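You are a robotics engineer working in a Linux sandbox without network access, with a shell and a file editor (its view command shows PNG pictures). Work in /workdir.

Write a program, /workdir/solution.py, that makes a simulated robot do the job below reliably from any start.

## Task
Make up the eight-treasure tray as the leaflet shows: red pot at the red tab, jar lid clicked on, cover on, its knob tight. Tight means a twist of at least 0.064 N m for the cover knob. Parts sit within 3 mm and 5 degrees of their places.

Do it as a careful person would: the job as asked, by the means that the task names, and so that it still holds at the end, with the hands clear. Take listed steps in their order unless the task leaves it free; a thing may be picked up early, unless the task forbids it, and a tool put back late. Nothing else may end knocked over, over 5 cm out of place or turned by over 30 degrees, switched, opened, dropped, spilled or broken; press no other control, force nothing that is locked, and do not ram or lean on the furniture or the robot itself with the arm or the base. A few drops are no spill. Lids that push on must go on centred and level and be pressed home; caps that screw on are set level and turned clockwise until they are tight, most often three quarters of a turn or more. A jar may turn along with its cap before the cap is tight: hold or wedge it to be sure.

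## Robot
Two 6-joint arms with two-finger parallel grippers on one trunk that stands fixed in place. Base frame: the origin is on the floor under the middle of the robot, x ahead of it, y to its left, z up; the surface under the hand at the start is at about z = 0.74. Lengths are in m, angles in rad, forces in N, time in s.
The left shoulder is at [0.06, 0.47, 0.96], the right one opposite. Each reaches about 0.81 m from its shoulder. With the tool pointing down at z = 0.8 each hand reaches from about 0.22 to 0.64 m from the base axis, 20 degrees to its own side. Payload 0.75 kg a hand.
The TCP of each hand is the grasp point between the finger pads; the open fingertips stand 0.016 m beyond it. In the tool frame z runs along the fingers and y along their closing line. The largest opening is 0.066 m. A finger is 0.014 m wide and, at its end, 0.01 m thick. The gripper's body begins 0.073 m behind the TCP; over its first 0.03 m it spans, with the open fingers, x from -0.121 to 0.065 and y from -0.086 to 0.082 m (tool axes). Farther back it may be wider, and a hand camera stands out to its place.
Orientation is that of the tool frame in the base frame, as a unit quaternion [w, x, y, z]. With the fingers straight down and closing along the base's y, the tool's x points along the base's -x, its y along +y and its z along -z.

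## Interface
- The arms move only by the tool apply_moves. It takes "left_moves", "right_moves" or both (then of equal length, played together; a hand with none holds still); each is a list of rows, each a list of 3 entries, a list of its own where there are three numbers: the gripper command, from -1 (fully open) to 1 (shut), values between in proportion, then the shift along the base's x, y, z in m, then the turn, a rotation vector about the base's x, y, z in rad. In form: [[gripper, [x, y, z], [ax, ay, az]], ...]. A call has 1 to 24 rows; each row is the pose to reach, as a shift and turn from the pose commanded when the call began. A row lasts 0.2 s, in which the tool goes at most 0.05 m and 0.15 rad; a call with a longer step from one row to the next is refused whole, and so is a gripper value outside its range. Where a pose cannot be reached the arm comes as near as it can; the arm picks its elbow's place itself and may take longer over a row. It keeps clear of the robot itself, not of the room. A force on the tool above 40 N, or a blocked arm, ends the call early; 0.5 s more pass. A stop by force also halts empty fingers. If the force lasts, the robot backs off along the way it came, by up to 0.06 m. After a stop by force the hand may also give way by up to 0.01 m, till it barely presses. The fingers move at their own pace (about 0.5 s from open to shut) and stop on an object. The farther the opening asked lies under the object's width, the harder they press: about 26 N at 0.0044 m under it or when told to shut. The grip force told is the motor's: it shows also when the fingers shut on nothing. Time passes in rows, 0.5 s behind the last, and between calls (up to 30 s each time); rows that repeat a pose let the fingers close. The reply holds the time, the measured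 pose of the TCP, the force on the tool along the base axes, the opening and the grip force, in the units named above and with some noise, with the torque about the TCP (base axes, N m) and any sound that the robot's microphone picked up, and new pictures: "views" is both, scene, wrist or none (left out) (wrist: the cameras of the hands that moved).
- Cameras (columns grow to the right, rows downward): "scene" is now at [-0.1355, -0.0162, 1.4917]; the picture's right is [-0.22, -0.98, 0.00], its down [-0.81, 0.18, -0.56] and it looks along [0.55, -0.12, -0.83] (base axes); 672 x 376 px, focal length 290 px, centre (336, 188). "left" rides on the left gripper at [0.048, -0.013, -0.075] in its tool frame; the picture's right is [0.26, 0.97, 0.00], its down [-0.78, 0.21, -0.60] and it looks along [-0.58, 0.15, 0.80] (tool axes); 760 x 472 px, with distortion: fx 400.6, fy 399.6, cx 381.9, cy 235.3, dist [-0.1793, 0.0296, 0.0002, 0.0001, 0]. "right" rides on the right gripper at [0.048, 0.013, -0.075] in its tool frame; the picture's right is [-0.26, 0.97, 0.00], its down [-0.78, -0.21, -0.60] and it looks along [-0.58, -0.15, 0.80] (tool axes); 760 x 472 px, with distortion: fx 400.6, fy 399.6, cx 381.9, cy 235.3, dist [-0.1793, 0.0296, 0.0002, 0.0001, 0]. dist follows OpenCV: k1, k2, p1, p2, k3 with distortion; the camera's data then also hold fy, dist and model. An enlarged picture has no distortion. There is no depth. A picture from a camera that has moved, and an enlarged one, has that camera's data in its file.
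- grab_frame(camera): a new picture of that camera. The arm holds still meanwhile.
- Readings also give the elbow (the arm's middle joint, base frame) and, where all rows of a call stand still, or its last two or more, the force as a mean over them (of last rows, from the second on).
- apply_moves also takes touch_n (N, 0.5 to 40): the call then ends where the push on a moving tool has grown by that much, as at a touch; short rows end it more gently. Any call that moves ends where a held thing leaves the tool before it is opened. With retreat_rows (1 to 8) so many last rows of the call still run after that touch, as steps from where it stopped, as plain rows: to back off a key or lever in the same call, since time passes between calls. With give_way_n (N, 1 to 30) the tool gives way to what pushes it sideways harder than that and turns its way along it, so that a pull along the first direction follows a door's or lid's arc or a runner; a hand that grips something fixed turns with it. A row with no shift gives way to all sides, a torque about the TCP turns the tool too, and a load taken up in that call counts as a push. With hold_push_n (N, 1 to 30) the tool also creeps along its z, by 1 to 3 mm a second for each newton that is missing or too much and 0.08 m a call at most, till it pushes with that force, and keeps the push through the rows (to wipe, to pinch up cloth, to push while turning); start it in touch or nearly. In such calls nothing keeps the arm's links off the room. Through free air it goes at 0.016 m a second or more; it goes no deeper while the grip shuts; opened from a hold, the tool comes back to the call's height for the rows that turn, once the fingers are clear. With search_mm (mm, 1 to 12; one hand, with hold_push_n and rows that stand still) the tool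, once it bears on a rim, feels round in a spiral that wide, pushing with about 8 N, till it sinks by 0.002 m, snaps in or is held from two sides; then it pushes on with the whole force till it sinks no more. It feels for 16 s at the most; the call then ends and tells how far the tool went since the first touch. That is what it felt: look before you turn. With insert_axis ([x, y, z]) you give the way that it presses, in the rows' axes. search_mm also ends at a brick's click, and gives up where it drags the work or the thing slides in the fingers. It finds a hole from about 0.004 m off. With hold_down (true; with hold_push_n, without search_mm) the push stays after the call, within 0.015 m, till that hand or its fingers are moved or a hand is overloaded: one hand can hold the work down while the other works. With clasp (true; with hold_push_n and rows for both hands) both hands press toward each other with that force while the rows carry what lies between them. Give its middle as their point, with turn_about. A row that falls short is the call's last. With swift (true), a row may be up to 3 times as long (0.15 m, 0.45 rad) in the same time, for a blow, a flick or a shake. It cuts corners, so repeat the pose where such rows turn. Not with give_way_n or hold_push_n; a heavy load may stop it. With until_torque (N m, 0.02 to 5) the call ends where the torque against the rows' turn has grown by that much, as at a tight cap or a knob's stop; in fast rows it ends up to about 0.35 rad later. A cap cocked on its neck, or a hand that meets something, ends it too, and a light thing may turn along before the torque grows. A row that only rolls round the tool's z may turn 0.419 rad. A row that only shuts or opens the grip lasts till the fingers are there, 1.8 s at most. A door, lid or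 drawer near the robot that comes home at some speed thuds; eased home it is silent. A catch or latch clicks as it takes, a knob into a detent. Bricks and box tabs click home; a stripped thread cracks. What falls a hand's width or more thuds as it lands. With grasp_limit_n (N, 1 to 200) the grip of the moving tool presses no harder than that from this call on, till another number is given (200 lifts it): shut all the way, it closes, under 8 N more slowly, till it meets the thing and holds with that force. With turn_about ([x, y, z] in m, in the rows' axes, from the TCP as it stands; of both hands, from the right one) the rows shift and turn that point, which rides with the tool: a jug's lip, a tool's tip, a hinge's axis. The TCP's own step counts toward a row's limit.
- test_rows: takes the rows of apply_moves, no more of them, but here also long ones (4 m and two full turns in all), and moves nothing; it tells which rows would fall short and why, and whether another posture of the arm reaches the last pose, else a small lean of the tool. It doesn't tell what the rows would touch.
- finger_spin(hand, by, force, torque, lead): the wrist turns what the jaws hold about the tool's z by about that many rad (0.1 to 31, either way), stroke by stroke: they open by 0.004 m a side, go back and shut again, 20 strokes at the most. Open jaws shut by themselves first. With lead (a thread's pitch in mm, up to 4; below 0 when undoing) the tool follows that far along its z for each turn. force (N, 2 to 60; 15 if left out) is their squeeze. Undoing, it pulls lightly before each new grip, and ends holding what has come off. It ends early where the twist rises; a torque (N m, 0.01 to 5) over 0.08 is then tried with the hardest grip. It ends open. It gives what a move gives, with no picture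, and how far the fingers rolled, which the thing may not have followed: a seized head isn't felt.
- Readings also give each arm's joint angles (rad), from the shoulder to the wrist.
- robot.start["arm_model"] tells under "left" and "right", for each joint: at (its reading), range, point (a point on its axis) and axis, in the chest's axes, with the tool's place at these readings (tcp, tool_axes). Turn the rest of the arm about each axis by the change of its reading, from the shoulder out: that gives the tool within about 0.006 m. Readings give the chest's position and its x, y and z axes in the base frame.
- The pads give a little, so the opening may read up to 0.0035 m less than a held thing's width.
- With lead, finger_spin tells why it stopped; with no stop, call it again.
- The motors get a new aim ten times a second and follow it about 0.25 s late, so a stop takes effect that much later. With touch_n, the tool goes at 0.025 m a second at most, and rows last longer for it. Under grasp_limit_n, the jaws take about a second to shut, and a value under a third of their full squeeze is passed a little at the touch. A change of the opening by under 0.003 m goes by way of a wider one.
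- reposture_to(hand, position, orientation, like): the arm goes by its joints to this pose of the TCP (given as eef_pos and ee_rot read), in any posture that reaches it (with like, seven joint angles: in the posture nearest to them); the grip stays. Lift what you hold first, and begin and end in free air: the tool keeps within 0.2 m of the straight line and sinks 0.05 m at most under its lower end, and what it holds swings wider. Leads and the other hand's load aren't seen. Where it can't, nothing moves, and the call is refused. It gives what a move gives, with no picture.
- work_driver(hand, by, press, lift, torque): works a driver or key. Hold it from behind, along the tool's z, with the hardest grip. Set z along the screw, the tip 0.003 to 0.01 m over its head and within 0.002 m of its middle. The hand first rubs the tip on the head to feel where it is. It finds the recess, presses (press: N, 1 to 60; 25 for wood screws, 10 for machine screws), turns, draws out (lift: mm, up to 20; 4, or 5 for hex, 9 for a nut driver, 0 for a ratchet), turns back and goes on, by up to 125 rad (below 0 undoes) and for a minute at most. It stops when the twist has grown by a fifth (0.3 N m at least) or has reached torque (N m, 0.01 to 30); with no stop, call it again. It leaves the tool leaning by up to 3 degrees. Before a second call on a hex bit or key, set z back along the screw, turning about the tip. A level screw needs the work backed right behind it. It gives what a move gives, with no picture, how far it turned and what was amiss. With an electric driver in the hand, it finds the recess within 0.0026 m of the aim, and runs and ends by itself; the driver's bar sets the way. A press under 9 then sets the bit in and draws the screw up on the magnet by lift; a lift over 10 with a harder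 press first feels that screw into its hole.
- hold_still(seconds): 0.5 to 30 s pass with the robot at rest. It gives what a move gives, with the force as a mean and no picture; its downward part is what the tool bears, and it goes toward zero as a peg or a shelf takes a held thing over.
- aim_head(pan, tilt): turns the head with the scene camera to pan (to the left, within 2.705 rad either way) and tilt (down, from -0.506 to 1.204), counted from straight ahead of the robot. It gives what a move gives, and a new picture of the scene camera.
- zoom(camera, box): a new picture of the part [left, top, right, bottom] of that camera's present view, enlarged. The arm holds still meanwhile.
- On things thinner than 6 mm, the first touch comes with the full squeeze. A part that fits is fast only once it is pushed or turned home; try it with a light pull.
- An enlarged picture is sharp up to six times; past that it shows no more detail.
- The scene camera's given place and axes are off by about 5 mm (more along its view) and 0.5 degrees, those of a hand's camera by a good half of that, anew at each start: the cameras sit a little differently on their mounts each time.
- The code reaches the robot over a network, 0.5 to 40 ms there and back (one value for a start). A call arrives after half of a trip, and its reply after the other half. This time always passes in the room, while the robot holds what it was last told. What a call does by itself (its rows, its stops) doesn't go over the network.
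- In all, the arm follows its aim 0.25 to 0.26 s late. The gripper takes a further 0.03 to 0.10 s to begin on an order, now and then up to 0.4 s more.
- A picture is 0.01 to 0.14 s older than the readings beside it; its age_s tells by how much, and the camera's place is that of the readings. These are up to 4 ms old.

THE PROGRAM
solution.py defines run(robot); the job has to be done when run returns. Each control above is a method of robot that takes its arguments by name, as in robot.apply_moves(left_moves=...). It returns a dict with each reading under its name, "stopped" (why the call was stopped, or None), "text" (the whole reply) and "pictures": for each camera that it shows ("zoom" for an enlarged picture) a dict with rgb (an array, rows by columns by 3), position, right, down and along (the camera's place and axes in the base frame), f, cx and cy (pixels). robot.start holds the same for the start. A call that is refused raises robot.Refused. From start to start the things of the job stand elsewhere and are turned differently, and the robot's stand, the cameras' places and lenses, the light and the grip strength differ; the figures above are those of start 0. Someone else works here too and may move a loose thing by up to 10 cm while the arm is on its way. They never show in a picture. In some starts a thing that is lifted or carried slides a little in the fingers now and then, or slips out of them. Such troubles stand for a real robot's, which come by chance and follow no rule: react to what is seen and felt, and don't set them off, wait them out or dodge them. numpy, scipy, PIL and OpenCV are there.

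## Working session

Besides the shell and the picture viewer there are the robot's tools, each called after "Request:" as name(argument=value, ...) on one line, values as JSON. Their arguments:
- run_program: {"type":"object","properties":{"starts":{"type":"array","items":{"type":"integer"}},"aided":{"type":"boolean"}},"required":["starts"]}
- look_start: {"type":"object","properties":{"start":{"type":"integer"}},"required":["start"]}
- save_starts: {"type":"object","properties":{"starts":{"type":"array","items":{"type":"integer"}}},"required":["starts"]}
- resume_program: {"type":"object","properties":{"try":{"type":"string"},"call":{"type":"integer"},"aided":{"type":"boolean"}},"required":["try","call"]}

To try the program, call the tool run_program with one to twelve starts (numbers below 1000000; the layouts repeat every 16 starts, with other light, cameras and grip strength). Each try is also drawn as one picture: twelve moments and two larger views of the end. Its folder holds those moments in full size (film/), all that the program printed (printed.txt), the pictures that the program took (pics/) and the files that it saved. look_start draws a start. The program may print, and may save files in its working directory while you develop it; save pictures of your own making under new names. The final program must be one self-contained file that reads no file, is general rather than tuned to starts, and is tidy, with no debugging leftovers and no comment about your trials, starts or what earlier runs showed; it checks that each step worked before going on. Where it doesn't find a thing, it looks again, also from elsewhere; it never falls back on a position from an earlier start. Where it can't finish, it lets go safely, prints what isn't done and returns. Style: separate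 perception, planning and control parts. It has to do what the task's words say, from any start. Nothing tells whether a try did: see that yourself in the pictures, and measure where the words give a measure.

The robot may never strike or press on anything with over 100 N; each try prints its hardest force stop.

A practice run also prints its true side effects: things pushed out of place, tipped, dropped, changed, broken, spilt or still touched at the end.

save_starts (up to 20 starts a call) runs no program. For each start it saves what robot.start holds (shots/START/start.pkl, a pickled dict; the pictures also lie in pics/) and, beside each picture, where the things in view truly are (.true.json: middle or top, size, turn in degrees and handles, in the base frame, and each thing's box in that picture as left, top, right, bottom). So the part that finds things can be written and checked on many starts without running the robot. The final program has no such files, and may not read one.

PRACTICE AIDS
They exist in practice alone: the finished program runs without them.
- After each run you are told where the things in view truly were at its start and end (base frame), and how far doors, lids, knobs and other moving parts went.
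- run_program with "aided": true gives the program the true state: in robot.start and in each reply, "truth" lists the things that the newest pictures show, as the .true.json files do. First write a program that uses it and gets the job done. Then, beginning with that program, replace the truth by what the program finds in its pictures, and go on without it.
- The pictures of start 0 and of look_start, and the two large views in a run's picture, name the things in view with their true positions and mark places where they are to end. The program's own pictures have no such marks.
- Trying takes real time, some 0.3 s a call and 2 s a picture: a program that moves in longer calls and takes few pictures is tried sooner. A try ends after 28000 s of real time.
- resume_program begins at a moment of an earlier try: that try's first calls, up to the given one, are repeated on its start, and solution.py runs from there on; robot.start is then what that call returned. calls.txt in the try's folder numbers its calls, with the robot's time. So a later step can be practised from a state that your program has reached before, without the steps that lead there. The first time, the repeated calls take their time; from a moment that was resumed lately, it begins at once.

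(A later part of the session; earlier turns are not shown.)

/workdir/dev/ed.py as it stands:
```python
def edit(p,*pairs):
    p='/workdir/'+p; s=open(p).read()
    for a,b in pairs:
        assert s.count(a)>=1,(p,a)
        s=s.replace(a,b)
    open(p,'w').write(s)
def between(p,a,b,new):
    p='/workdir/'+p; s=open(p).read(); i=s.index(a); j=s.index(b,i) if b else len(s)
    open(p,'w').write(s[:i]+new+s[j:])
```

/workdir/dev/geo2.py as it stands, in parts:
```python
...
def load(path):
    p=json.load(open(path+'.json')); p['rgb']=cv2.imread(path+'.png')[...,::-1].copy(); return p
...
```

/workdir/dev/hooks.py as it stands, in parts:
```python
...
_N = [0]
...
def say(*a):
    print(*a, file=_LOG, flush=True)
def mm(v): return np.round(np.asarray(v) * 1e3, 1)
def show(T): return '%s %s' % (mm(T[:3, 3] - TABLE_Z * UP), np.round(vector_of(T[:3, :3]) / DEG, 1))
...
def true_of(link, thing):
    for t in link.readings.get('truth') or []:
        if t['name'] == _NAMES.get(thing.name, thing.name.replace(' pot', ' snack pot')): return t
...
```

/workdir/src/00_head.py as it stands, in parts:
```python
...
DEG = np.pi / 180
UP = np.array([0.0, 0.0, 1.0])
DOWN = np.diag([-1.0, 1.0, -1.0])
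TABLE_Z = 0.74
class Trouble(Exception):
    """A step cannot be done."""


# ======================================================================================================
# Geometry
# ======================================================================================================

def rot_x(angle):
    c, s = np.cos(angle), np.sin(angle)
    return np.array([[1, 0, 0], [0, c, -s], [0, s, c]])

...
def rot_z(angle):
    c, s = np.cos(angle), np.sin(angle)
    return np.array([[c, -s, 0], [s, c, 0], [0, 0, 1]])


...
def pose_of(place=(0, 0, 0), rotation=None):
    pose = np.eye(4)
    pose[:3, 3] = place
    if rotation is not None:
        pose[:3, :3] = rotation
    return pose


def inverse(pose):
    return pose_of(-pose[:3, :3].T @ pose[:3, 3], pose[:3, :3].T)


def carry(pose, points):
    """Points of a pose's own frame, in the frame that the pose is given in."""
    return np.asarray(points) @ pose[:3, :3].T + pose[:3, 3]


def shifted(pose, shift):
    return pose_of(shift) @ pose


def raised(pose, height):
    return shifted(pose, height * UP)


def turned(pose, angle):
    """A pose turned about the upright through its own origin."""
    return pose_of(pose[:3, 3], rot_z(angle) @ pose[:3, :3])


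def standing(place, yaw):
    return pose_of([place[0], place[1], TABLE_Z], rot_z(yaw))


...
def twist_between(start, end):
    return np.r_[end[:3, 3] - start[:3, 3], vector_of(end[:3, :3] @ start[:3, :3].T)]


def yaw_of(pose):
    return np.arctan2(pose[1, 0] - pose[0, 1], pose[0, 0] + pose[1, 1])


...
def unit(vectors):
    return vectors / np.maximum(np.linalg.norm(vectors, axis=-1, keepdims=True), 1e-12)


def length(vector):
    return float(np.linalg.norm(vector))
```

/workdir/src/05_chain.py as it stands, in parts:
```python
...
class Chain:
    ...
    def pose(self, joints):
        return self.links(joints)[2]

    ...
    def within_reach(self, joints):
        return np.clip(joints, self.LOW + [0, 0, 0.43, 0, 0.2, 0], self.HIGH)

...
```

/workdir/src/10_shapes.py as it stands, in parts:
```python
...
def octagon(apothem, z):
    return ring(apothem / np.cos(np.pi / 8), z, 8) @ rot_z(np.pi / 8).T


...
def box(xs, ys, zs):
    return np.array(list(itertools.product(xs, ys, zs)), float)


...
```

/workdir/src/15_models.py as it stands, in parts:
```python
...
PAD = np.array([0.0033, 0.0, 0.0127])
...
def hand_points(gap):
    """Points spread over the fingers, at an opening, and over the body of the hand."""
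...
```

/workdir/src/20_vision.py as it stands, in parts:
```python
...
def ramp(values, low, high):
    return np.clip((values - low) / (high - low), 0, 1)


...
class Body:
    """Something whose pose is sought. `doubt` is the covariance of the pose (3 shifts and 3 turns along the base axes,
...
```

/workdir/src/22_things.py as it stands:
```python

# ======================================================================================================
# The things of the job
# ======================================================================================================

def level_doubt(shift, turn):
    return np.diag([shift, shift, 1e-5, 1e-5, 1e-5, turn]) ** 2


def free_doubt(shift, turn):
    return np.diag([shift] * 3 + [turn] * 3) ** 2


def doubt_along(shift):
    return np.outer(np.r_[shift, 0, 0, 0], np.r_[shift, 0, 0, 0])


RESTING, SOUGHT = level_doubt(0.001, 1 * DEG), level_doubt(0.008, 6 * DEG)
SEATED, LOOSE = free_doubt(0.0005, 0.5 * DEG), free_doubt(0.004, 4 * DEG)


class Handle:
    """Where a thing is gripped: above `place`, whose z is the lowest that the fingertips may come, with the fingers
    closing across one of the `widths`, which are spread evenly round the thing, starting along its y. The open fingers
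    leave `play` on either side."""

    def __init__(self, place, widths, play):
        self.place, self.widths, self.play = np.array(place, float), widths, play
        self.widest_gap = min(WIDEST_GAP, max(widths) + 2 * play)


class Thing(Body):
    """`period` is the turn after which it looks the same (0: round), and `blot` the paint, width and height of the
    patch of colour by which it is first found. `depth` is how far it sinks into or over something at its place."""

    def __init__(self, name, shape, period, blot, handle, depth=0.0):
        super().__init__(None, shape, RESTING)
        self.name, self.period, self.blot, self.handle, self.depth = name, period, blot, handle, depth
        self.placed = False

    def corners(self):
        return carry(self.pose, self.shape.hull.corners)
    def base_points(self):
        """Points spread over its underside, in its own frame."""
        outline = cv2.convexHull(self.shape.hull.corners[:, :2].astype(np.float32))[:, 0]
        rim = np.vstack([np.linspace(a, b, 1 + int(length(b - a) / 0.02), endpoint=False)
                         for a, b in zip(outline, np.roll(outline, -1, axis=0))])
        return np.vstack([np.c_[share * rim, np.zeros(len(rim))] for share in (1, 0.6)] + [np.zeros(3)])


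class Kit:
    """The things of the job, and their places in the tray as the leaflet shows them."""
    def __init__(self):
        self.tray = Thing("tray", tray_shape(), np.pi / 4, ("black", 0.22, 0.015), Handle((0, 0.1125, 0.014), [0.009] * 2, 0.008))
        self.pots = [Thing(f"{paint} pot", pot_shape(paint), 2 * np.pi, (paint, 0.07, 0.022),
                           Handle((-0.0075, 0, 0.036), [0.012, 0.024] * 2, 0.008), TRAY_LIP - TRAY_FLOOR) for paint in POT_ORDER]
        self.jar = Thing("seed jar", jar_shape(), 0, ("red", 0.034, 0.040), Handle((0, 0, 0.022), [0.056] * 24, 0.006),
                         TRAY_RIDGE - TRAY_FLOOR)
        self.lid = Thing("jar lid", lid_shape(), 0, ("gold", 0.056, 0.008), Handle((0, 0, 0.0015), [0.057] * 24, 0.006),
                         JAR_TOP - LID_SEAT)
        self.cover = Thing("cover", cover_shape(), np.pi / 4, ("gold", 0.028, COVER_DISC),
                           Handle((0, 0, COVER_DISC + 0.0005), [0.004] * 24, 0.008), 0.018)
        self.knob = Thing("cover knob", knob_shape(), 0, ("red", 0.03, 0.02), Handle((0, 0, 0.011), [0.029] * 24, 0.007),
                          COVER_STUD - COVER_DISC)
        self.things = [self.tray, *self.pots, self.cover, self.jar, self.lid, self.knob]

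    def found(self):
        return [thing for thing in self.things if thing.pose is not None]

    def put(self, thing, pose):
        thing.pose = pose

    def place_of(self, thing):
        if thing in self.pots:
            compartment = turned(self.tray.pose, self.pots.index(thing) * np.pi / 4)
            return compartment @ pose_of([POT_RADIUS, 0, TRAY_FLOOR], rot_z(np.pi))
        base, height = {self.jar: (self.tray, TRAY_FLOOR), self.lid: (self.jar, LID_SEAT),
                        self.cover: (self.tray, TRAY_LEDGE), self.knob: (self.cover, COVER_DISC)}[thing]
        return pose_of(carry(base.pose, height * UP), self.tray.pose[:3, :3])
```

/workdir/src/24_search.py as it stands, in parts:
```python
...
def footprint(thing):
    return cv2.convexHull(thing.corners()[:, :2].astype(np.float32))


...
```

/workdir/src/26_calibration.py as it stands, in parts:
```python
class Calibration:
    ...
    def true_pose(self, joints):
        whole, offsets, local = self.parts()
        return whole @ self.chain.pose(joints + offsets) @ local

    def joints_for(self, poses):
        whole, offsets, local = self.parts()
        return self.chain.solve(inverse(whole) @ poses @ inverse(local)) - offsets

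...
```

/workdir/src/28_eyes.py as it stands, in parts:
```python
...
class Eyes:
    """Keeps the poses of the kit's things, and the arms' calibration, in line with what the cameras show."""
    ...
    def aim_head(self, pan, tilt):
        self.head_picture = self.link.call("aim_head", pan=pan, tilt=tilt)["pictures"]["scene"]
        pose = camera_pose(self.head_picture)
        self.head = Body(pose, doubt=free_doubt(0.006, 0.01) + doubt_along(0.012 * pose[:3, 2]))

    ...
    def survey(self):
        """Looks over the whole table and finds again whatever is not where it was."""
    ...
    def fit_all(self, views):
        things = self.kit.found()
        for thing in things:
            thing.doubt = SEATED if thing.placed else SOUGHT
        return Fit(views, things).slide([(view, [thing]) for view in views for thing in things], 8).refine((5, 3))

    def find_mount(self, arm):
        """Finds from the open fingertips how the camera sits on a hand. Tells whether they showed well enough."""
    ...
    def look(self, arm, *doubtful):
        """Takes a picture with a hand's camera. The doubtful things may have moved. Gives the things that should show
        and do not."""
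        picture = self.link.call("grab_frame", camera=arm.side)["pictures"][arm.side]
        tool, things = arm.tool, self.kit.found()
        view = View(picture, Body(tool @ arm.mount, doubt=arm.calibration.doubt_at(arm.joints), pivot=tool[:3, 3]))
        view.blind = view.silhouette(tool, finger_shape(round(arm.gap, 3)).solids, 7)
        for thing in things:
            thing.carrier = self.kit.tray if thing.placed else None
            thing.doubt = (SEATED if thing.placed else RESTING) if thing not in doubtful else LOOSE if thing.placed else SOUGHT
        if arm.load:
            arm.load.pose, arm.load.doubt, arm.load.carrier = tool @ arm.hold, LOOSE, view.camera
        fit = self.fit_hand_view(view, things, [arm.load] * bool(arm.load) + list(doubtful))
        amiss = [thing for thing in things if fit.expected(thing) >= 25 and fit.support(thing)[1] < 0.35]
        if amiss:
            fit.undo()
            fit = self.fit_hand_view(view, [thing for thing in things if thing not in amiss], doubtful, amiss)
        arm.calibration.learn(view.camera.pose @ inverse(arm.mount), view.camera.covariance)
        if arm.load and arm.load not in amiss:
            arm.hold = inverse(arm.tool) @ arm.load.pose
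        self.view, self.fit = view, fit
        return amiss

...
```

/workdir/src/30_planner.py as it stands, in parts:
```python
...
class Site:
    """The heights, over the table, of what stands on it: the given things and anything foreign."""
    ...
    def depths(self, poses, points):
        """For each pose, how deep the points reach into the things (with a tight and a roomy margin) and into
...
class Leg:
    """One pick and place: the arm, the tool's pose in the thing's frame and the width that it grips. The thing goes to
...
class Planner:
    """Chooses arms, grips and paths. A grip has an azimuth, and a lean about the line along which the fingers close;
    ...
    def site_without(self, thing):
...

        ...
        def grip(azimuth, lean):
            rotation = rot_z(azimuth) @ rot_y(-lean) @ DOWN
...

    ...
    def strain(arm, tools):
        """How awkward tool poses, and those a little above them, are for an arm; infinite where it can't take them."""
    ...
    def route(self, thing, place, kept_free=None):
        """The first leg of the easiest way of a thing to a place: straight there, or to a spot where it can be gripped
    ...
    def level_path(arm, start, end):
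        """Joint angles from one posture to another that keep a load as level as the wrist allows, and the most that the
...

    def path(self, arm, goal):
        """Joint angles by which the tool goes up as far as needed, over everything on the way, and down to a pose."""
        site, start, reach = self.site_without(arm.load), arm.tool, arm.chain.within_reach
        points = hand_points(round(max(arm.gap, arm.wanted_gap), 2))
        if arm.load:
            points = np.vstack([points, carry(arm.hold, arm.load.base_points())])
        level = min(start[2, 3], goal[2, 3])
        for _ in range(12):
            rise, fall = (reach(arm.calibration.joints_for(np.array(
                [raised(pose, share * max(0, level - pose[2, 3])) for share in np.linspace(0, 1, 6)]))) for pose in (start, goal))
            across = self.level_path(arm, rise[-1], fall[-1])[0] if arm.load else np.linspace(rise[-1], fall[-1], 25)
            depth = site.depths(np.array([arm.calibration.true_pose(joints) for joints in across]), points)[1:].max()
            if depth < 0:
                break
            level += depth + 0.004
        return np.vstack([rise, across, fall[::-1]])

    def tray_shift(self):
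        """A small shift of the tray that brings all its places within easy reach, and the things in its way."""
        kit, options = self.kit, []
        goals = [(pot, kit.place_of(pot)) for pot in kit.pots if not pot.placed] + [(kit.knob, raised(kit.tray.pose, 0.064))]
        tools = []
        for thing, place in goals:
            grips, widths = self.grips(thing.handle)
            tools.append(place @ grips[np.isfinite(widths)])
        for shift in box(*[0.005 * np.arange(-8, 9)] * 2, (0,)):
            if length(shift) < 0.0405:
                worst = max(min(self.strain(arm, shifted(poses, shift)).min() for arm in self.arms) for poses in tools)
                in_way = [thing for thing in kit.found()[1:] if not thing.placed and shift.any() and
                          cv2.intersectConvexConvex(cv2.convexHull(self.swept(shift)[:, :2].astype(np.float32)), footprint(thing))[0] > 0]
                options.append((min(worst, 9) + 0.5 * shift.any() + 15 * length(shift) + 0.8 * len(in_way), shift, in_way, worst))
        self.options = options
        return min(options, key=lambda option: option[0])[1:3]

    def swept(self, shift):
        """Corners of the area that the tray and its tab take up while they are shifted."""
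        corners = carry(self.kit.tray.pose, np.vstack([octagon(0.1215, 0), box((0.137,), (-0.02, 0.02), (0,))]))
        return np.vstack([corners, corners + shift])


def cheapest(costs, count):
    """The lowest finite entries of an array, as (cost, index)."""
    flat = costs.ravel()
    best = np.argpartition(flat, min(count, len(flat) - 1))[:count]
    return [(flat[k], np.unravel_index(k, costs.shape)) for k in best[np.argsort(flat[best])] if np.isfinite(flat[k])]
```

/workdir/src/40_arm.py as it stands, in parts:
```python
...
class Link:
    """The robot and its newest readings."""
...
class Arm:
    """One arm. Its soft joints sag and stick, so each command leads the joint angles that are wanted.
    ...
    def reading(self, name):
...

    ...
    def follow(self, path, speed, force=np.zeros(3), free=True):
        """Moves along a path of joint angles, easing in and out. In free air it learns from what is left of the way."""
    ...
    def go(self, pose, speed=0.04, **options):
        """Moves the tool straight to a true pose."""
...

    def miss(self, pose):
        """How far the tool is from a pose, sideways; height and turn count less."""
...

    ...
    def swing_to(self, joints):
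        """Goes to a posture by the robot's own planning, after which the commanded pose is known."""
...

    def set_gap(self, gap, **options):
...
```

```bash
cd /workdir && export OMP_NUM_THREADS=1 OPENBLAS_NUM_THREADS=1; python3 - <<'E'
exec(open('dev/ed.py').read())
edit('src/00_head.py',('''    """A step cannot be done."""
''','''    """A step cannot be done."""


class Missing(Trouble):
    """A thing is not where it was."""

    def __init__(self, thing):
        super().__init__(f"the {thing.name} is not where it was")
        self.thing = thing
'''))
edit('src/22_things.py',('''    def put(self, thing, pose):
        thing.pose = pose

''','''    def put(self, thing, pose):
        """Takes note of a thing's new pose; what is in the tray goes along with it."""
        if thing is self.tray and pose is not None:
            for content in self.sequence:
                if content.placed:
                    content.pose = pose @ inverse(thing.pose) @ content.pose
        thing.pose = pose

'''),('''        self.things = [self.tray, *self.pots, self.cover, self.jar, self.lid, self.knob]
''','''        self.things = [self.tray, *self.pots, self.cover, self.jar, self.lid, self.knob]
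        self.sequence = [self.jar, self.lid, *self.pots, self.cover, self.knob]
'''),('''        return pose_of(carry(base.pose, height * UP), self.tray.pose[:3, :3])''','''        under = base.pose if base is self.tray or base.placed else self.place_of(base)
        return pose_of(carry(under, height * UP), self.tray.pose[:3, :3])'''),
('''        self.placed = False

''','''        self.height, self.placed = shape.hull.corners[:, 2].max(), False

'''),
('''SEATED, LOOSE = free_doubt(0.0005, 0.5 * DEG), free_doubt(0.004, 4 * DEG)
''','''SEATED, LOOSE = free_doubt(0.0005, 0.5 * DEG), free_doubt(0.004, 4 * DEG)


def held_doubt(tool):
    """Between the fingers a thing slides and swivels more easily than it gives way along their closing line."""
    axes = block_diag(tool[:3, :3], tool[:3, :3])
    return axes @ np.diag([0.003, 0.001, 0.003, 0.5 * DEG, 1.5 * DEG, 0.7 * DEG]) ** 2 @ axes.T
'''))
edit('src/28_eyes.py',('''            arm.load.pose, arm.load.doubt, arm.load.carrier = tool @ arm.hold, LOOSE, view.camera
''','''            arm.load.pose, arm.load.doubt, arm.load.carrier = tool @ arm.hold, held_doubt(tool), view.camera
            arm.load.pivot = carry(tool, PAD)
'''),('''            thing.carrier = self.kit.tray if thing.placed else None
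''','''            thing.carrier, thing.pivot = self.kit.tray if thing.placed else None, None
'''),('''            thing.doubt = SEATED if thing.placed else SOUGHT
''','''            thing.carrier, thing.pivot = self.kit.tray if thing.placed else None, None
            thing.doubt = SEATED if thing.placed else SOUGHT
'''))
between('src/30_planner.py','    def path(self, arm, goal):','def cheapest','''    def path(self, arm, goal):
        """Runs of joint angles by which the tool goes up as far as needed, over everything on the way, and down to a pose."""
        site, start, points = self.site_without(arm.load), arm.tool, self.bulk(arm)
        level = min(start[2, 3], goal[2, 3])
        for _ in range(12):
            rise, fall = (arm.chain.within_reach(arm.calibration.joints_for(np.array(
                [raised(pose, share * max(0, level - pose[2, 3])) for share in np.linspace(0, 1, 6)]))) for pose in (start, goal))
            across = self.level_path(arm, rise[-1], fall[-1])[0] if arm.load else np.linspace(rise[-1], fall[-1], 25)
            depth = site.depths(np.array([arm.calibration.true_pose(joints) for joints in across]), points)[1:].max()
            if depth < 0 or level > TABLE_Z + 0.25:
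                break
            level += depth + 0.006
        return [run for run in (rise, across, fall[::-1]) if np.abs(run[0] - run[-1]).max() > 0.005]

    @staticmethod
    def bulk(arm):
        """Points spread over the hand and the underside of its load, in the tool frame."""
        points = hand_points(round(max(arm.gap, arm.wanted_gap), 2))
        return np.vstack([points, carry(arm.hold, arm.load.base_points())]) if arm.load else points

    def viewpoint(self, arm, tool):
        """A free pose, drawn back from a tool pose, from which the hand's camera sees what is to be gripped there."""
        view = tool @ pose_of([0.015, 0, -0.065])
        return raised(view, max(0.0, self.site_without(None).depths(view[None], self.bulk(arm))[1, 0]))

    def tray_shift(self):
        """A small shift of the tray that brings all its places within easy reach, and the things in its way."""
        kit, filled, tools, options = self.kit, [self.kit.tray], [], []
        for thing in kit.sequence:
            (grips, widths), place = self.grips(thing.handle), kit.place_of(thing)
            poses = place @ grips[np.isfinite(widths)].reshape(-1, 4, 4)
            tight, roomy, _ = Site(filled, 0 * self.eyes.foreign).depths(poses, hand_points(round(thing.handle.widest_gap, 3)))
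            tools.append((poses[tight < 0], ramp(roomy[tight < 0], 0, 0.012)))
            filled.append(Body(place, thing.shape))
        for shift in box(*[0.005 * np.arange(-8, 9)] * 2, (0,)):
            if length(shift) < 0.0415:
                worst = max(min((self.strain(arm, shifted(poses, shift)) + near).min() for arm in self.arms) for poses, near in tools)
                outline = cv2.convexHull(self.swept(shift)[:, :2].astype(np.float32))
                in_way = [thing for thing in kit.found()[1:] if shift.any() and cv2.intersectConvexConvex(outline, footprint(thing))[0] > 0]
                options.append((min(worst, 9) + 0.5 * shift.any() + 15 * length(shift) + 0.8 * len(in_way), shift, in_way, worst))
        self.options = options
        return min(options, key=lambda option: option[0])[1:3]

    def swept(self, shift):
        """Corners of the area that the tray and its tab take up while they are shifted."""
        corners = carry(self.kit.tray.pose, np.vstack([octagon(0.1215, 0), box((0.137,), (-0.02, 0.02), (0,))]))
        return np.vstack([corners, corners + shift])

    def drag(self, shift):
        """The leg that shifts the empty tray, gripped by one of the walls across the way."""
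        tray, site, options = self.kit.tray, self.site_without(self.kit.tray), []
        grips, widths = self.grips(tray.handle)
        for wall in np.arange(8) * np.pi / 4:
            poses = pose_of(rotation=rot_z(wall)) @ grips[np.isfinite(widths)]
            slant = length(np.cross(turned(tray.pose, wall)[:3, 1], unit(shift)))
            for arm in self.arms:
                costs = sum(self.costs(arm, shifted(tray.pose, way) @ poses, tray.handle.widest_gap, site) for way in (0 * shift, shift))
                options += [(cost + 2 * slant, Leg(tray, arm, poses[index], widths[0], shifted(tray.pose, shift)))
                            for cost, index in cheapest(costs, 1)]
        if not options:
            raise Trouble("no wall of the tray is within reach")
        return min(options, key=lambda option: option[0])[1]

    def sweep(self, arm, thing, grip, gap):
        """The longest range of turns of a round thing over which an arm can follow it with a grip, as its two ends."""
        turns = np.arange(-75, 76, 5) * DEG
        costs = self.costs(arm, np.array([turned(thing.pose, turn) for turn in turns]) @ grip, gap, self.site_without(thing))
        easy = costs < min(costs.min() + 0.8, 99)
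        low = high = costs.argmin()
        while low > 0 and easy[low - 1]:
            low -= 1
        while high < len(turns) - 1 and easy[high + 1]:
            high += 1
        return turns[low], turns[high]


''')
open('src/50_skills.py','w').write('''

# ======================================================================================================
# Control: skills
# ======================================================================================================

class Hands:
    """Moves the arms about, grips things and sets them down, always by what the hand's camera shows."""

    def __init__(self, kit, arms, eyes, planner):
        self.kit, self.arms, self.eyes, self.planner = kit, arms, eyes, planner
        self.working, self.calibrated = None, []

    def travel(self, arm, pose):
        for run_of_joints in self.planner.path(arm, pose):
            arm.follow(run_of_joints, 0.12 if arm.load else 0.22)

    def park(self):
        if self.working:
            self.travel(self.working, self.working.calibration.true_pose(self.working.rest))
            self.working = None

    def bring_in(self, arm):
        """Makes room for an arm. The first time, the arm learns where it is from a look over the table."""
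        if self.working is not arm:
            self.park()
            self.working = arm
        if arm not in self.calibrated:
            overlook = pose_of([0.36, self.kit.tray.pose[1, 3] / 2 + 0.16 * arm.sign, TABLE_Z + 0.2], DOWN)
            self.travel(arm, overlook)
            self.eyes.look(arm)
            self.calibrated.append(arm)

    def sight(self, arm, thing):
        """Looks at a thing that may have moved a little."""
        if thing in self.eyes.look(arm, thing):
            raise Missing(thing)

    def reach(self, leg):
        """Brings the open fingers round a thing's handle."""
        arm, thing = leg.arm, leg.thing
        self.bring_in(arm)
        arm.wanted_gap, entry = leg.gap, thing.height - thing.handle.place[2] + 0.008
        self.travel(arm, self.planner.viewpoint(arm, thing.pose @ leg.grip))
        self.sight(arm, thing)
        arm.go(raised(thing.pose @ leg.grip, entry + 0.004), 0.06)
        self.sight(arm, thing)
        arm.settle(raised(thing.pose @ leg.grip, entry), 0.0012)
        arm.go(thing.pose @ leg.grip, 0.03)
        arm.settle(thing.pose @ leg.grip, 0.0012, 2)
        if arm.miss(thing.pose @ leg.grip) > 0.003:
            raise Trouble(f"the fingers did not get round the {thing.name}")

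    def take(self, leg):
        arm, thing = leg.arm, leg.thing
        self.reach(leg)
        arm.set_gap(0.0)
        if not -0.004 < arm.gap - leg.width < 0.003 or arm.gap < 0.001:
            raise Trouble(f"the fingers shut to {arm.gap * 1000:.1f} mm on the {thing.name}")
        arm.load, arm.hold = thing, inverse(arm.tool) @ thing.pose
        arm.hold[1, 3] -= carry(arm.hold, carry(leg.grip, PAD))[1]
        thing.placed = False
        self.eyes.look(arm)

    def let_go(self, leg):
        """Opens the fingers, draws them back and looks where the thing has come to rest."""
        arm, thing = leg.arm, leg.thing
        thing.pose, arm.load = arm.tool @ arm.hold, None
        arm.set_gap(leg.gap)
        tool = arm.tool
        arm.go(raised(tool, thing.height - thing.handle.place[2] + 0.01), 0.04)
        arm.go(self.planner.viewpoint(arm, tool), 0.08)
        if not thing.placed:
            thing.pose = standing(thing.pose[:3, 3], yaw_of(thing.pose))
        self.sight(arm, thing)

    def goal_of(self, leg):
        return turned(self.kit.place_of(leg.thing), leg.turn) if leg.spot is None else leg.spot

    def over(self, leg, height, offset=(0, 0, 0)):
        """The tool's pose that holds the load at a height over its goal, with an offset along the load's axes."""
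        return raised(self.goal_of(leg), height) @ pose_of(offset) @ inverse(leg.arm.hold)

    def carry_over(self, leg, height):
        """Lifts the load and carries it to a height over its goal."""
        arm = leg.arm
        arm.go(raised(arm.tool, 0.015), 0.04)
        self.travel(arm, self.over(leg, height))
        self.sight_load(leg)

    def sight_load(self, leg):
        amiss = self.eyes.look(leg.arm, *[self.kit.tray] * (leg.spot is None))
        for thing in (leg.thing, self.kit.tray):
            if thing in amiss:
                raise Missing(thing)

    def move_to_spot(self, leg):
        arm = leg.arm
        self.take(leg)
        self.carry_over(leg, 0.02)
        arm.go(self.over(leg, -0.002), 0.03, free=False)
        self.let_go(leg)

    def lower_in(self, leg):
        """Carries the load to its place in the tray and lowers it till it rests on something. Gives how high that is."""
        arm, thing = leg.arm, leg.thing
        inward = np.array([0.0015, 0, 0]) * (thing in self.kit.pots)
        self.carry_over(leg, thing.depth + 0.022)
        arm.go(self.over(leg, thing.depth + 0.008, inward))
        self.sight_load(leg)
        arm.settle(self.over(leg, thing.depth + 0.005, inward), 0.0008)
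        arm.go(self.over(leg, thing.depth - 0.006, inward / 2), 0.02, free=False)
        arm.go(self.over(leg, -0.002), 0.02, free=False)
        return arm.tool[2, 3] - self.over(leg, 0)[2, 3]

    def drag_tray(self, leg):
        arm, tray = leg.arm, leg.thing
        self.take(leg)
        for _ in range(3):
            arm.go(leg.spot @ inverse(arm.hold), 0.02, free=False)
        self.let_go(leg)
''')
E
cat >> dev/hooks.py <<'E'
def tsay(link, *things):
    for th in things:
        t = true_of(link, th)
        say('     ', th.name, 'est', show(th.pose) if th.pose is not None else None, 'true', t and (t['centre'], t['yaw'], t['tilt'], t['foot_top_z']))
_call = Link.call
def call(self, control, **a):
    r = _call(self, control, **a); _N.append(0)
    extra = [l for l in r['text'].split('\n') if not l.startswith(('time_s', 'left_', 'right_', 'chest', 'head pan', 'left joints', 'right joints', 'taken')) and l.strip()]
    if extra or r.get('stopped'): say('  call', len(_N) - 1, control, r.get('stopped'), extra)
    return r
Link.call = call
def traced(cls, name):
    f = getattr(cls, name)
    def g(self, *a, **k):
        leg = a[0] if a and isinstance(a[0], Leg) else None
        say('[%d] %s' % (len(_N) - 1, name), '%s %s lean %.0f %s' % (leg.thing.name, leg.arm.side, np.arcsin(leg.grip[2, 0]) / -DEG, '' if leg.spot is None else show(leg.spot)) if leg and name in ('reach',) else '')
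        r = f(self, *a, **k)
        if leg and name in ('take', 'let_go', 'lower_in'):
            say('   ', name, 'done gap %.1f' % (leg.arm.gap * 1e3), 'F', leg.arm.reading('contact_force'), '' if r is None else mm(r), 'bias', mm(leg.arm.bias)); tsay(self.eyes.link, leg.thing)
        return r
    setattr(cls, name, g)
for _n in ('reach', 'take', 'let_go', 'lower_in', 'park'): traced(Hands, _n)
_settle = Arm.settle
def settle(self, pose, *a, **k):
    n = len(_N); m = self.miss(pose); _settle(self, pose, *a, **k); say('    settle %.1f -> %s in %d' % (m * 1e3, mm(twist_between(self.tool, pose)), len(_N) - n))
Arm.settle = settle
E
cat > dev/x6.py <<'E'
def run(robot):
    link=Link(robot); kit=Kit(); eyes=Eyes(link,kit)
    arms=[Arm(link,s) for s in ('left','right')]; L,R=arms
    for a in arms: a.swing_to(a.rest)
    for a in arms:
        m=a.mount; say(a.side,eyes.find_mount(a),mm(twist_between(m,a.mount)))
    eyes.aim_head(0,0.9); eyes.survey()
    pl=Planner(kit,arms,eyes); H=Hands(kit,arms,eyes,pl)
    def put(t):
        while True:
            leg=pl.route(t,kit.place_of(t))
            if leg.spot is None: break
            H.move_to_spot(leg)
        H.take(leg); H.lower_in(leg); t.placed=True
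        return leg
    def rel(t): say('   rel',t.name,show(raised(inverse(kit.place_of(t))@t.pose,TABLE_Z))); tsay(link,kit.tray)
    leg=put(kit.jar); H.let_go(leg); rel(kit.jar)
    leg=put(kit.lid); a=leg.arm; T0=a.tool
    eyes.look(a); tsay(link,kit.lid,kit.jar)
    for F in (4,8,12,16,20,25,30,35):
        a.go(H.over(leg,0),force=-F*UP,free=False); say('F',F,mm(twist_between(T0,a.tool)),a.reading('contact_force'),a.gap)
    a.go(a.tool,free=False)
    H.let_go(leg); rel(kit.lid)
    leg=put(kit.cover); H.let_go(leg); rel(kit.cover)
    leg=put(kit.knob); a=leg.arm; eyes.look(a); tsay(link,kit.knob)
    say(np.array(pl.sweep(a,kit.knob,inverse(a.hold),leg.gap))/DEG)
    H.let_go(leg); rel(kit.knob)
    H.park()
E
dev/mk.sh dev/hooks.py dev/x6.py; python3 dev/p1.py 0 7
```

```text
built
0 shift [-10. -30.] [] worst 1.31 (unshifted 2.42) 5.3s
    jar:R10(0.7) lid:R10(1.2) red:R-0(0.0) tea:R-0(0.2) ora:L>0.40,0.10:-5(3.2)R25(0.7) pur:L>0.34,0.09:-0(2.8)R15(0.2) yel:R30(3.5) blu:R30(1.9) pin:R35(2.2) gre:L10(0.8) cov:L35(1.4) kno:R15(0.2) 8s
7 shift [-25.  30.] ['cover'] worst 2.01 (unshifted inf) 5.2s
    aside L>0.54,0.31:-0(3.5) jar:R40(2.0) lid:R40(2.9) red:L20(0.4) tea:R20(1.1) ora:L50(4.0) pur:L40(2.3) yel:R>0.45,-0.11:20(6.0)L45(3.1) blu:L20(1.0) pin:R>0.37,-0.03:-0(2.7)L10(0.1) gre:L-0(0.2) cov:L20(0.6) kno:R>0.37,-0.03:15(6.9)L20(0.3) 10s
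```

Request:
run_program(starts=[0], aided=true)

```text
start 0: the program ran to its end; ended at 202 s after 126 calls; force stops 0; side effects: none; picture: runs/012_start0/film.png
truly, at the start (base frame, m): lacquer tray middle [0.505, -0.025, 0.755], turned -90.0 degrees; red snack pot middle [0.316, -0.135, 0.765], turned -88.0 degrees; teal snack pot middle [0.432, -0.239, 0.765], turned -85.0 degrees; orange snack pot middle [0.304, 0.333, 0.765], turned 84.0 degrees; purple snack pot middle [0.312, 0.098, 0.765], turned -92.0 degrees; yellow snack pot middle [0.578, -0.262, 0.765], turned 5.0 degrees; blue snack pot middle [0.33, -0.017, 0.765], turned -94.0 degrees; pink snack pot middle [0.315, -0.263, 0.765], turned -80.0 degrees; green snack pot middle [0.328, 0.225, 0.765], turned -88.0 degrees; seed jar middle [0.342, -0.38, 0.763], turned -100.0 degrees; tray cover middle [0.506, 0.247, 0.767], turned -91.0 degrees; jar lid middle [0.476, -0.346, 0.746], turned 91.0 degrees; cover knob middle [0.61, -0.359, 0.753], turned 167.0 degrees; side board middle [0.47, -0.57, 0.795], turned -90.0 degrees; sign board middle [0.554, -0.57, 0.813], turned -90.0 degrees; side board middle [0.512, -0.57, 0.795], turned -90.0 degrees
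truly, at the end (base frame, m): lacquer tray middle [0.502, -0.033, 0.755], turned -90.0 degrees; red snack pot middle [0.316, -0.135, 0.765], turned -88.0 degrees; teal snack pot middle [0.432, -0.239, 0.765], turned -85.0 degrees; orange snack pot middle [0.304, 0.333, 0.765], turned 84.0 degrees; purple snack pot middle [0.312, 0.098, 0.765], turned -92.0 degrees; yellow snack pot middle [0.578, -0.262, 0.765], turned 5.0 degrees; blue snack pot middle [0.33, -0.017, 0.765], turned -94.0 degrees; pink snack pot middle [0.315, -0.263, 0.765], turned -80.0 degrees; green snack pot middle [0.328, 0.225, 0.765], turned -88.0 degrees; seed jar middle [0.51, -0.032, 0.769], turned 127.0 degrees; tray cover middle [0.51, -0.032, 0.789], turned -46.0 degrees; jar lid middle [0.51, -0.032, 0.792], turned -23.0 degrees; cover knob middle [0.51, -0.032, 0.826], turned -175.0 degrees; express label middle [0.437, 0.58, 0.815], turned -90.0 degrees; cone shelf middle [0.331, -0.57, 0.757], turned -90.0 degrees; shelf rest middle [0.331, -0.57, 0.747], turned -90.0 degrees
truly, parts that move: gift box right inner wall turns from 90 (shut) to 0 (open) degrees: 0 at the start, 0 to 0 on the way, 0 at the end; gift box right wall top turns from 90 (shut) to 0 (open) degrees: 0 at the start, 0 to 0 on the way, 0 at the end
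```

```bash
cd /workdir && cut -c1-260 runs/012_start0/dev.txt; cat runs/012_start0/printed.txt
```

```text
left True [-1.8 -0.7  2.7  1.1 -1.8 -0.8]
right True [-2.1 -2.3  2.9  0.3  2.2  0.3]
  call 6 zoom None ['2.69 times; it has an f, cx and cy of its own']
  call 7 zoom None ['2.69 times; it has an f, cx and cy of its own']
  call 8 zoom None ['3.29 times; it has an f, cx and cy of its own']
  call 9 zoom None ['3.29 times; it has an f, cx and cy of its own']
[9] take 
[9] reach seed jar right lean -20 
[9] park 
  look001 t=19 right corr [0.8 2.1 0.6] [ 2.  -0.5  2.5] sd [0.5 0.6 0.4] tra:214/285 red:23/23 tea:141/199 yel:207/222 blu:33/35 pin:107/113 cov:13/13 jar:119/154 kno:41/42  1.5s
  look002 t=23 right corr [-0.1 -0.1  0.5] [-0.1  0.1  0.1] sd [0.9 0.7 0.4] tea:105/148 pin:74/79 jar:87/120 lid:48/48  0.6s
  look003 t=25 right corr [-0.3 -0.2  0. ] [-0.   0.   0.1] sd [0.8 0.7 0.2] tea:58/88 pin:49/55 jar:77/120 lid:37/37  0.5s
    settle 2.1 -> [-0.2  0.3  0.6  2.  -1.9 -3.3] in 1
    settle 0.4 -> [ 0.1  0.3  0.5  1.3 -0.3 -1.5] in 0
  look004 t=29 right corr [ 0.4 -0.4 -0.1] [-0.1 -0.  -0. ] sd [0.8 0.7 0.8] tea:0/14 pin:20/24 jar:74/99 lid:15/15  0.5s
    take done gap 55.0 F [1.8, 0.2, 7.4]  bias [ 0.2 -0.1 -0.2  1.2 -1.6 -3.7]
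      seed jar est [ 345.8 -382.9    0. ] [-0.7  1.2  1. ] true ([0.342, -0.381, 0.763], -100.0, 0, [0.74, 0.787])
[19] lower_in 
  look005 t=40 right corr [ 0.3  0.7 -0.6] [ 0.3 -0.5  0.1] sd [2.  1.7 0.1] tra:127/136 pur:0/11 blu:27/57 jar:80/98  0.7s
  look006 t=42 right corr [-0.1 -0.1 -0.3] [ 0.  0. -0.] sd [2.  1.7 0.1] tra:121/131 blu:43/46 jar:75/99  0.5s
    settle 1.3 -> [0.2 0.5 0.7 1.1 3.5 2.4] in 1
    lower_in done gap 55.0 F [1.6, 0.6, 5.7] 1.0 bias [ 0.9  0.9  2.1  0.6 -2.7 -1.2]
      seed jar est [517.1 -23.8  27.7] [   0.3    0.8 -134.5] true ([0.514, -0.024, 0.771], 124.0, 3, [0.745, 0.796])
[30] let_go 
  look007 t=52 right corr [-0.4 -0.2 -0.7] [-0.3  0.3 -0.1] sd [0.7 0.7 0.2] tra:163/243 red:40/46 tea:44/51 yel:43/56 blu:79/114 jar:97/120 AMISS ['purple pot'] 1.1s
    let_go done gap 65.8 F [-0.2, 0.2, -1.7]  bias [ 2.2  1.1  4.3  6.6 -8.8 -2.7]
      seed jar est [515.1 -22.5   4.2] [  -0.8    3.  -134.6] true ([0.514, -0.024, 0.769], 124.0, 0, [0.746, 0.793])
   rel seed jar [ 1.3 -1.7 -1.8] [-2.4 -0.6 45. ]
      tray est [516.4 -24.2   0. ] [  -0.    -0.  -179.6] true ([0.505, -0.025, 0.755], -90.0, 0, [0.74, 0.771])
[34] take 
[34] reach jar lid right lean 35 
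  look008 t=57 right corr [0.8 0.9 1.7] [ 0.1 -0.1 -0.2] sd [1.  1.  0.4] red:16/18 tea:140/170 lid:48/48  0.6s
  look009 t=60 right corr [ 0.9 -0.3 -0.1] [-0.1 -0.2  0.1] sd [1.2 0.8 0.4] tea:71/79 lid:36/40  0.3s
    settle 3.0 -> [ 0.7  0.7 -0.   0.4 -2.5  2.2] in 2
    settle 1.2 -> [ 0.4  0.6 -0.2  1.1 -1.9  0.7] in 1
  look010 t=66 right corr [-0.2 -0.1  0.1] [-0.  0. -0.] sd [1.4 0.9 0.8] tea:22/23 lid:35/36  0.4s
    take done gap 55.8 F [1.8, -0.3, -0.2]  bias [ 0.4  0.4 -0.1  1.8 -1.9 -2.5]
      jar lid est [ 481.2 -346.2    0.3] [-0.3  0.  -3.4] true ([0.475, -0.346, 0.746], 91.0, 0, [0.74, 0.752])
[45] lower_in 
  look011 t=83 right corr [-0.4 -0.4 -1.4] [0.3 0.3 0. ] sd [0.7 0.7 0.1] tra:77/84 ora:102/153 pur:39/40 blu:66/68 gre:38/45 cov:385/505 lid:35/36 AMISS ['seed jar'] 1.9s
  look012 t=86 right corr [-0.1  0.1 -0.2] [-0.  -0.   0.1] sd [0.6 0.6 0.1] tra:75/81 ora:108/152 pur:30/31 blu:42/43 gre:33/42 cov:395/517 lid:33/36 AMISS ['seed jar'] 1.4s
    settle 1.7 -> [ 0.  -0.3 -0.7 -0.1  1.   0.9] in 1
    lower_in done gap 55.8 F [-6.9, -5.0, 4.5] 3.3 bias [ 0.4 -0.4  0.2  0.1 -4.1  1.4]
      jar lid est [516.4 -23.2  59. ] [  -0.2    0.1 -119.8] true ([0.514, -0.024, 0.793], -26.0, 0, [0.787, 0.799])
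  look013 t=91 right corr [0.  0.1 0.1] [-0.  0. -0.] sd [0.6 0.5 0.1] tra:100/107 ora:99/163 pur:11/12 blu:17/19 gre:39/47 cov:369/515 lid:23/36 AMISS ['seed jar'] 1.5s
      jar lid est [517.1 -23.1  46.1] [   0.7    0.9 -119.7] true ([0.514, -0.024, 0.793], -26.0, 0, [0.787, 0.799])
      seed jar est [515.1 -22.5   4.2] [  -0.8    3.  -134.6] true ([0.514, -0.024, 0.769], 124.0, 0, [0.746, 0.793])
F 4 [ -0.1   0.1   0.1 -10.8  -8.    5.6] [-2.5, -1.4, 7.6] 0.0558
  call 60 apply_moves None ['heard: snap']
F 8 [ -0.5  -0.4  -1.2 -27.2 -18.4  11.1] [-1.6, -1.0, 11.1] 0.0558
F 12 [ -0.5  -0.4  -1.9 -36.1 -24.7  12.9] [-1.8, 0.6, 14.8] 0.0558
F 16 [ -0.7  -0.6  -3.1 -46.3 -30.5  19.8] [-0.4, 1.9, 19.4] 0.0555
F 20 [ -1.2  -0.9  -3.  -60.2 -43.3  22.3] [-1.2, 2.4, 24.8] 0.0555
F 25 [  -2.1   -7.   -17.8 -103.5  -54.6   39.9] [-1.5, 2.8, 21.3] 0.0559
F 30 [  -2.5  -13.8  -24.8 -139.9  -61.    46.9] [6.3, 8.0, 15.8] 0.0552
F 35 [  -2.5  -18.6  -28.6 -162.8  -71.2   60.5] [5.0, 6.6, 18.1] 0.0549
[67] let_go 
  look014 t=106 right corr [ 0.6 -1.1  0.6] [-0.  -0.1 -0. ] sd [0.8 0.7 0.4] ora:163/193 blu:23/24 gre:154/204 cov:528/651 lid:20/33 AMISS ['tray', 'seed jar'] 1.7s
    let_go done gap 66.1 F [6.0, 3.8, -1.1]  bias [ 0.9  0.1  0.6 -0.  -5.8 -0.3]
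      jar lid est [516.7 -48.   23.8] [  -0.9  -11.8 -115.6] true ([0.509, -0.033, 0.792], -23.0, 0, [0.786, 0.798])
   rel jar lid [ -0.5  24.2 -18.4] [10.4 -0.9 63.5]
      tray est [516.2 -25.2   0. ] [  -0.    -0.  -179.6] true ([0.501, -0.034, 0.755], -90.0, 0, [0.74, 0.771])
[71] take 
[71] reach cover left lean 30 
[71] park 
  look015 t=117 left corr [ 1.7  1.  -0.2] [-0.8  0.8  2.4] sd [0.4 0.5 0.3] tra:164/203 ora:212/215 pur:15/15 blu:25/27 gre:115/152 cov:543/577  1.1s
  look016 t=123 left corr [ 1.2 -0.8 -0. ] [-0.3 -0.1 -1. ] sd [1.  0.7 0.1] tra:85/115 pur:107/140 yel:182/232 gre:71/106 cov:341/370 kno:12/19 AMISS ['seed jar'] 2.3s
  look017 t=127 left corr [0.1 0.3 0.3] [-0.1  0.1  0.1] sd [0.8 0.7 0.1] tra:79/89 pur:53/84 yel:165/211 gre:12/19 cov:273/295 kno:1/17 AMISS ['seed jar'] 1.3s
    settle 1.8 -> [-0.4  0.2 -0.8  2.8  6.8  5.5] in 1
    settle 1.1 -> [-0.7 -0.8 -0.7 -3.4  4.8 -3.1] in 0
  look018 t=132 left corr [0.1 0.1 0.1] [ 0. -0. -0.] sd [1.  0.9 0.8] pur:25/48 gre:0/16 cov:181/205  0.7s
    take done gap 5.1 F [0.6, 1.1, 2.0]  bias [-0.1 -0.1 -0.1 -0.1  3.7  1.2]
      cover est [509.8 248.5   0.1] [-0.1 -0.1 -1. ] true ([0.506, 0.246, 0.767], -91.0, 0, [0.74, 0.794])
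[82] lower_in 
  look019 t=140 left corr [-0.4 -0.2  0.4] [-0.1 -0.1 -0.1] sd [1.2 1.1 0.3] tra:96/116 tea:49/88 yel:84/112 cov:174/205 lid:1/15 AMISS ['seed jar'] 1.1s
  look020 t=142 left corr [-0.3  0.3 -0.8] [-0.1  0.   0. ] sd [1.1 1.  0.2] tra:105/121 tea:51/85 yel:16/40 cov:178/206 lid:1/14 AMISS ['seed jar'] 1.4s
    settle 1.1 -> [-0.3 -0.3  0.  -6.4 -5.2  1.3] in 3
    lower_in done gap 5.1 F [-4.2, 6.1, -0.3] 1.3 bias [  2.2  -2.5  12.2 -19.3 -17.1  -0.4]
      cover est [511.8 -30.9  43.9] [-0.1  0.2 44.8] true ([0.509, -0.033, 0.789], -45.0, 0, [0.762, 0.816])
[94] let_go 
  look021 t=154 left corr [-0.2 -0.6  0.1] [ 0.1 -0.1  0.1] sd [0.8 0.7 0.3] tra:144/162 tea:183/190 yel:21/38 cov:221/264 lid:1/20 AMISS ['seed jar'] 1.6s
    let_go done gap 20.0 F [4.2, -4.7, -0.8]  bias [  0.5  -1.    6.6 -10.9  -6.8   0.9]
      cover est [511.2 -31.8  21.4] [-0.1 -0.1 45. ] true ([0.509, -0.033, 0.789], -45.0, 0, [0.762, 0.816])
   rel cover [ 0.4 -0.2  1.4] [  -0.1    0.1 -135. ]
      tray est [511.7 -32.    0. ] [  0.  -0. 180.] true ([0.501, -0.034, 0.755], -90.0, 0, [0.74, 0.771])
[98] take 
[98] reach cover knob right lean 20 
[98] park 
  look022 t=166 right corr [-0.7  0.1 -0.2] [-0.1  0.2  0.1] sd [1.1 0.9 0.5] yel:109/110 kno:71/77  0.4s
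  look023 t=168 right corr [ 0.1 -0.1 -0.1] [-0. -0.  0.] sd [1.  0.9 0.3] yel:45/46 kno:62/73  0.3s
    settle 1.7 -> [-0.3  0.5  0.9  0.7  2.1 -1.3] in 1
    settle 1.0 -> [ 0.7  0.6  0.6  1.7 -4.7  4.1] in 0
  look024 t=172 right corr [-0.1  0.1 -0.4] [-0.  0.  0.] sd [1.4 0.9 0.5] yel:26/27 kno:44/47  0.3s
    take done gap 28.2 F [-1.6, -0.3, 3.9]  bias [ 1.   0.3  0.9  1.9 -3.6 -1. ]
      cover knob est [ 613.5 -358.9   -0.2] [-0.   0.1 -3. ] true ([0.61, -0.358, 0.753], 167.0, 0, [0.74, 0.766])
[108] lower_in 
  look025 t=178 right corr [-0.6  0.5  0.6] [ 0.2  0.3 -0.1] sd [1.6 1.6 0.2] tra:100/104 cov:179/202 kno:44/47 AMISS ['seed jar'] 1.7s
  look026 t=181 right corr [ 0.1 -0.  -0. ] [-0. -0.  0.] sd [1.6 1.5 0.2] tra:105/110 cov:167/184 kno:42/47 AMISS ['seed jar'] 1.3s
    settle 1.1 -> [ 1.4  0.4  1.7 -0.7 -2.1  4.1] in 4
    lower_in done gap 28.2 F [-7.4, -5.7, 7.7] 7.0 bias [-0.3 -0.3  1.6  2.9  1.3 -3.6]
      cover knob est [510.6 -34.4  81.9] [-0.1 -0.3 14.8] true ([0.51, -0.032, 0.826], -175.0, 0, [0.813, 0.839])
  look027 t=189 right corr [-0.7 -0.6  0.2] [-0.1  0.1  0. ] sd [0.8 0.8 0.1] tra:105/111 cov:150/170 lid:0/11 kno:36/47 AMISS ['seed jar'] 1.3s
      cover knob est [511.1 -33.7  72.4] [ 0.3 -0.2 14.6] true ([0.51, -0.032, 0.826], -175.0, 0, [0.813, 0.839])
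[-45.  45.]
[121] let_go 
  look028 t=195 right corr [0.2 0.3 0.2] [ 0.1 -0.   0. ] sd [0.8 0.8 0.3] tra:128/160 cov:207/254 lid:0/16 kno:67/77 AMISS ['seed jar'] 1.4s
    let_go done gap 43.2 F [4.1, 5.6, 0.2]  bias [-0.1 -0.   1.7  4.1  0.1 -3.6]
      cover knob est [509.9 -34.4  74.1] [ 0.3 -0.4 15.1] true ([0.51, -0.032, 0.826], -175.0, 0, [0.813, 0.839])
   rel cover knob [1.3 1.  8.7] [  -0.5   -0.4 -164.7]
      tray est [511.2 -34.1   0. ] [  0.   -0.  179.9] true ([0.502, -0.033, 0.755], -90.0, 0, [0.74, 0.771])
[125] park 
```

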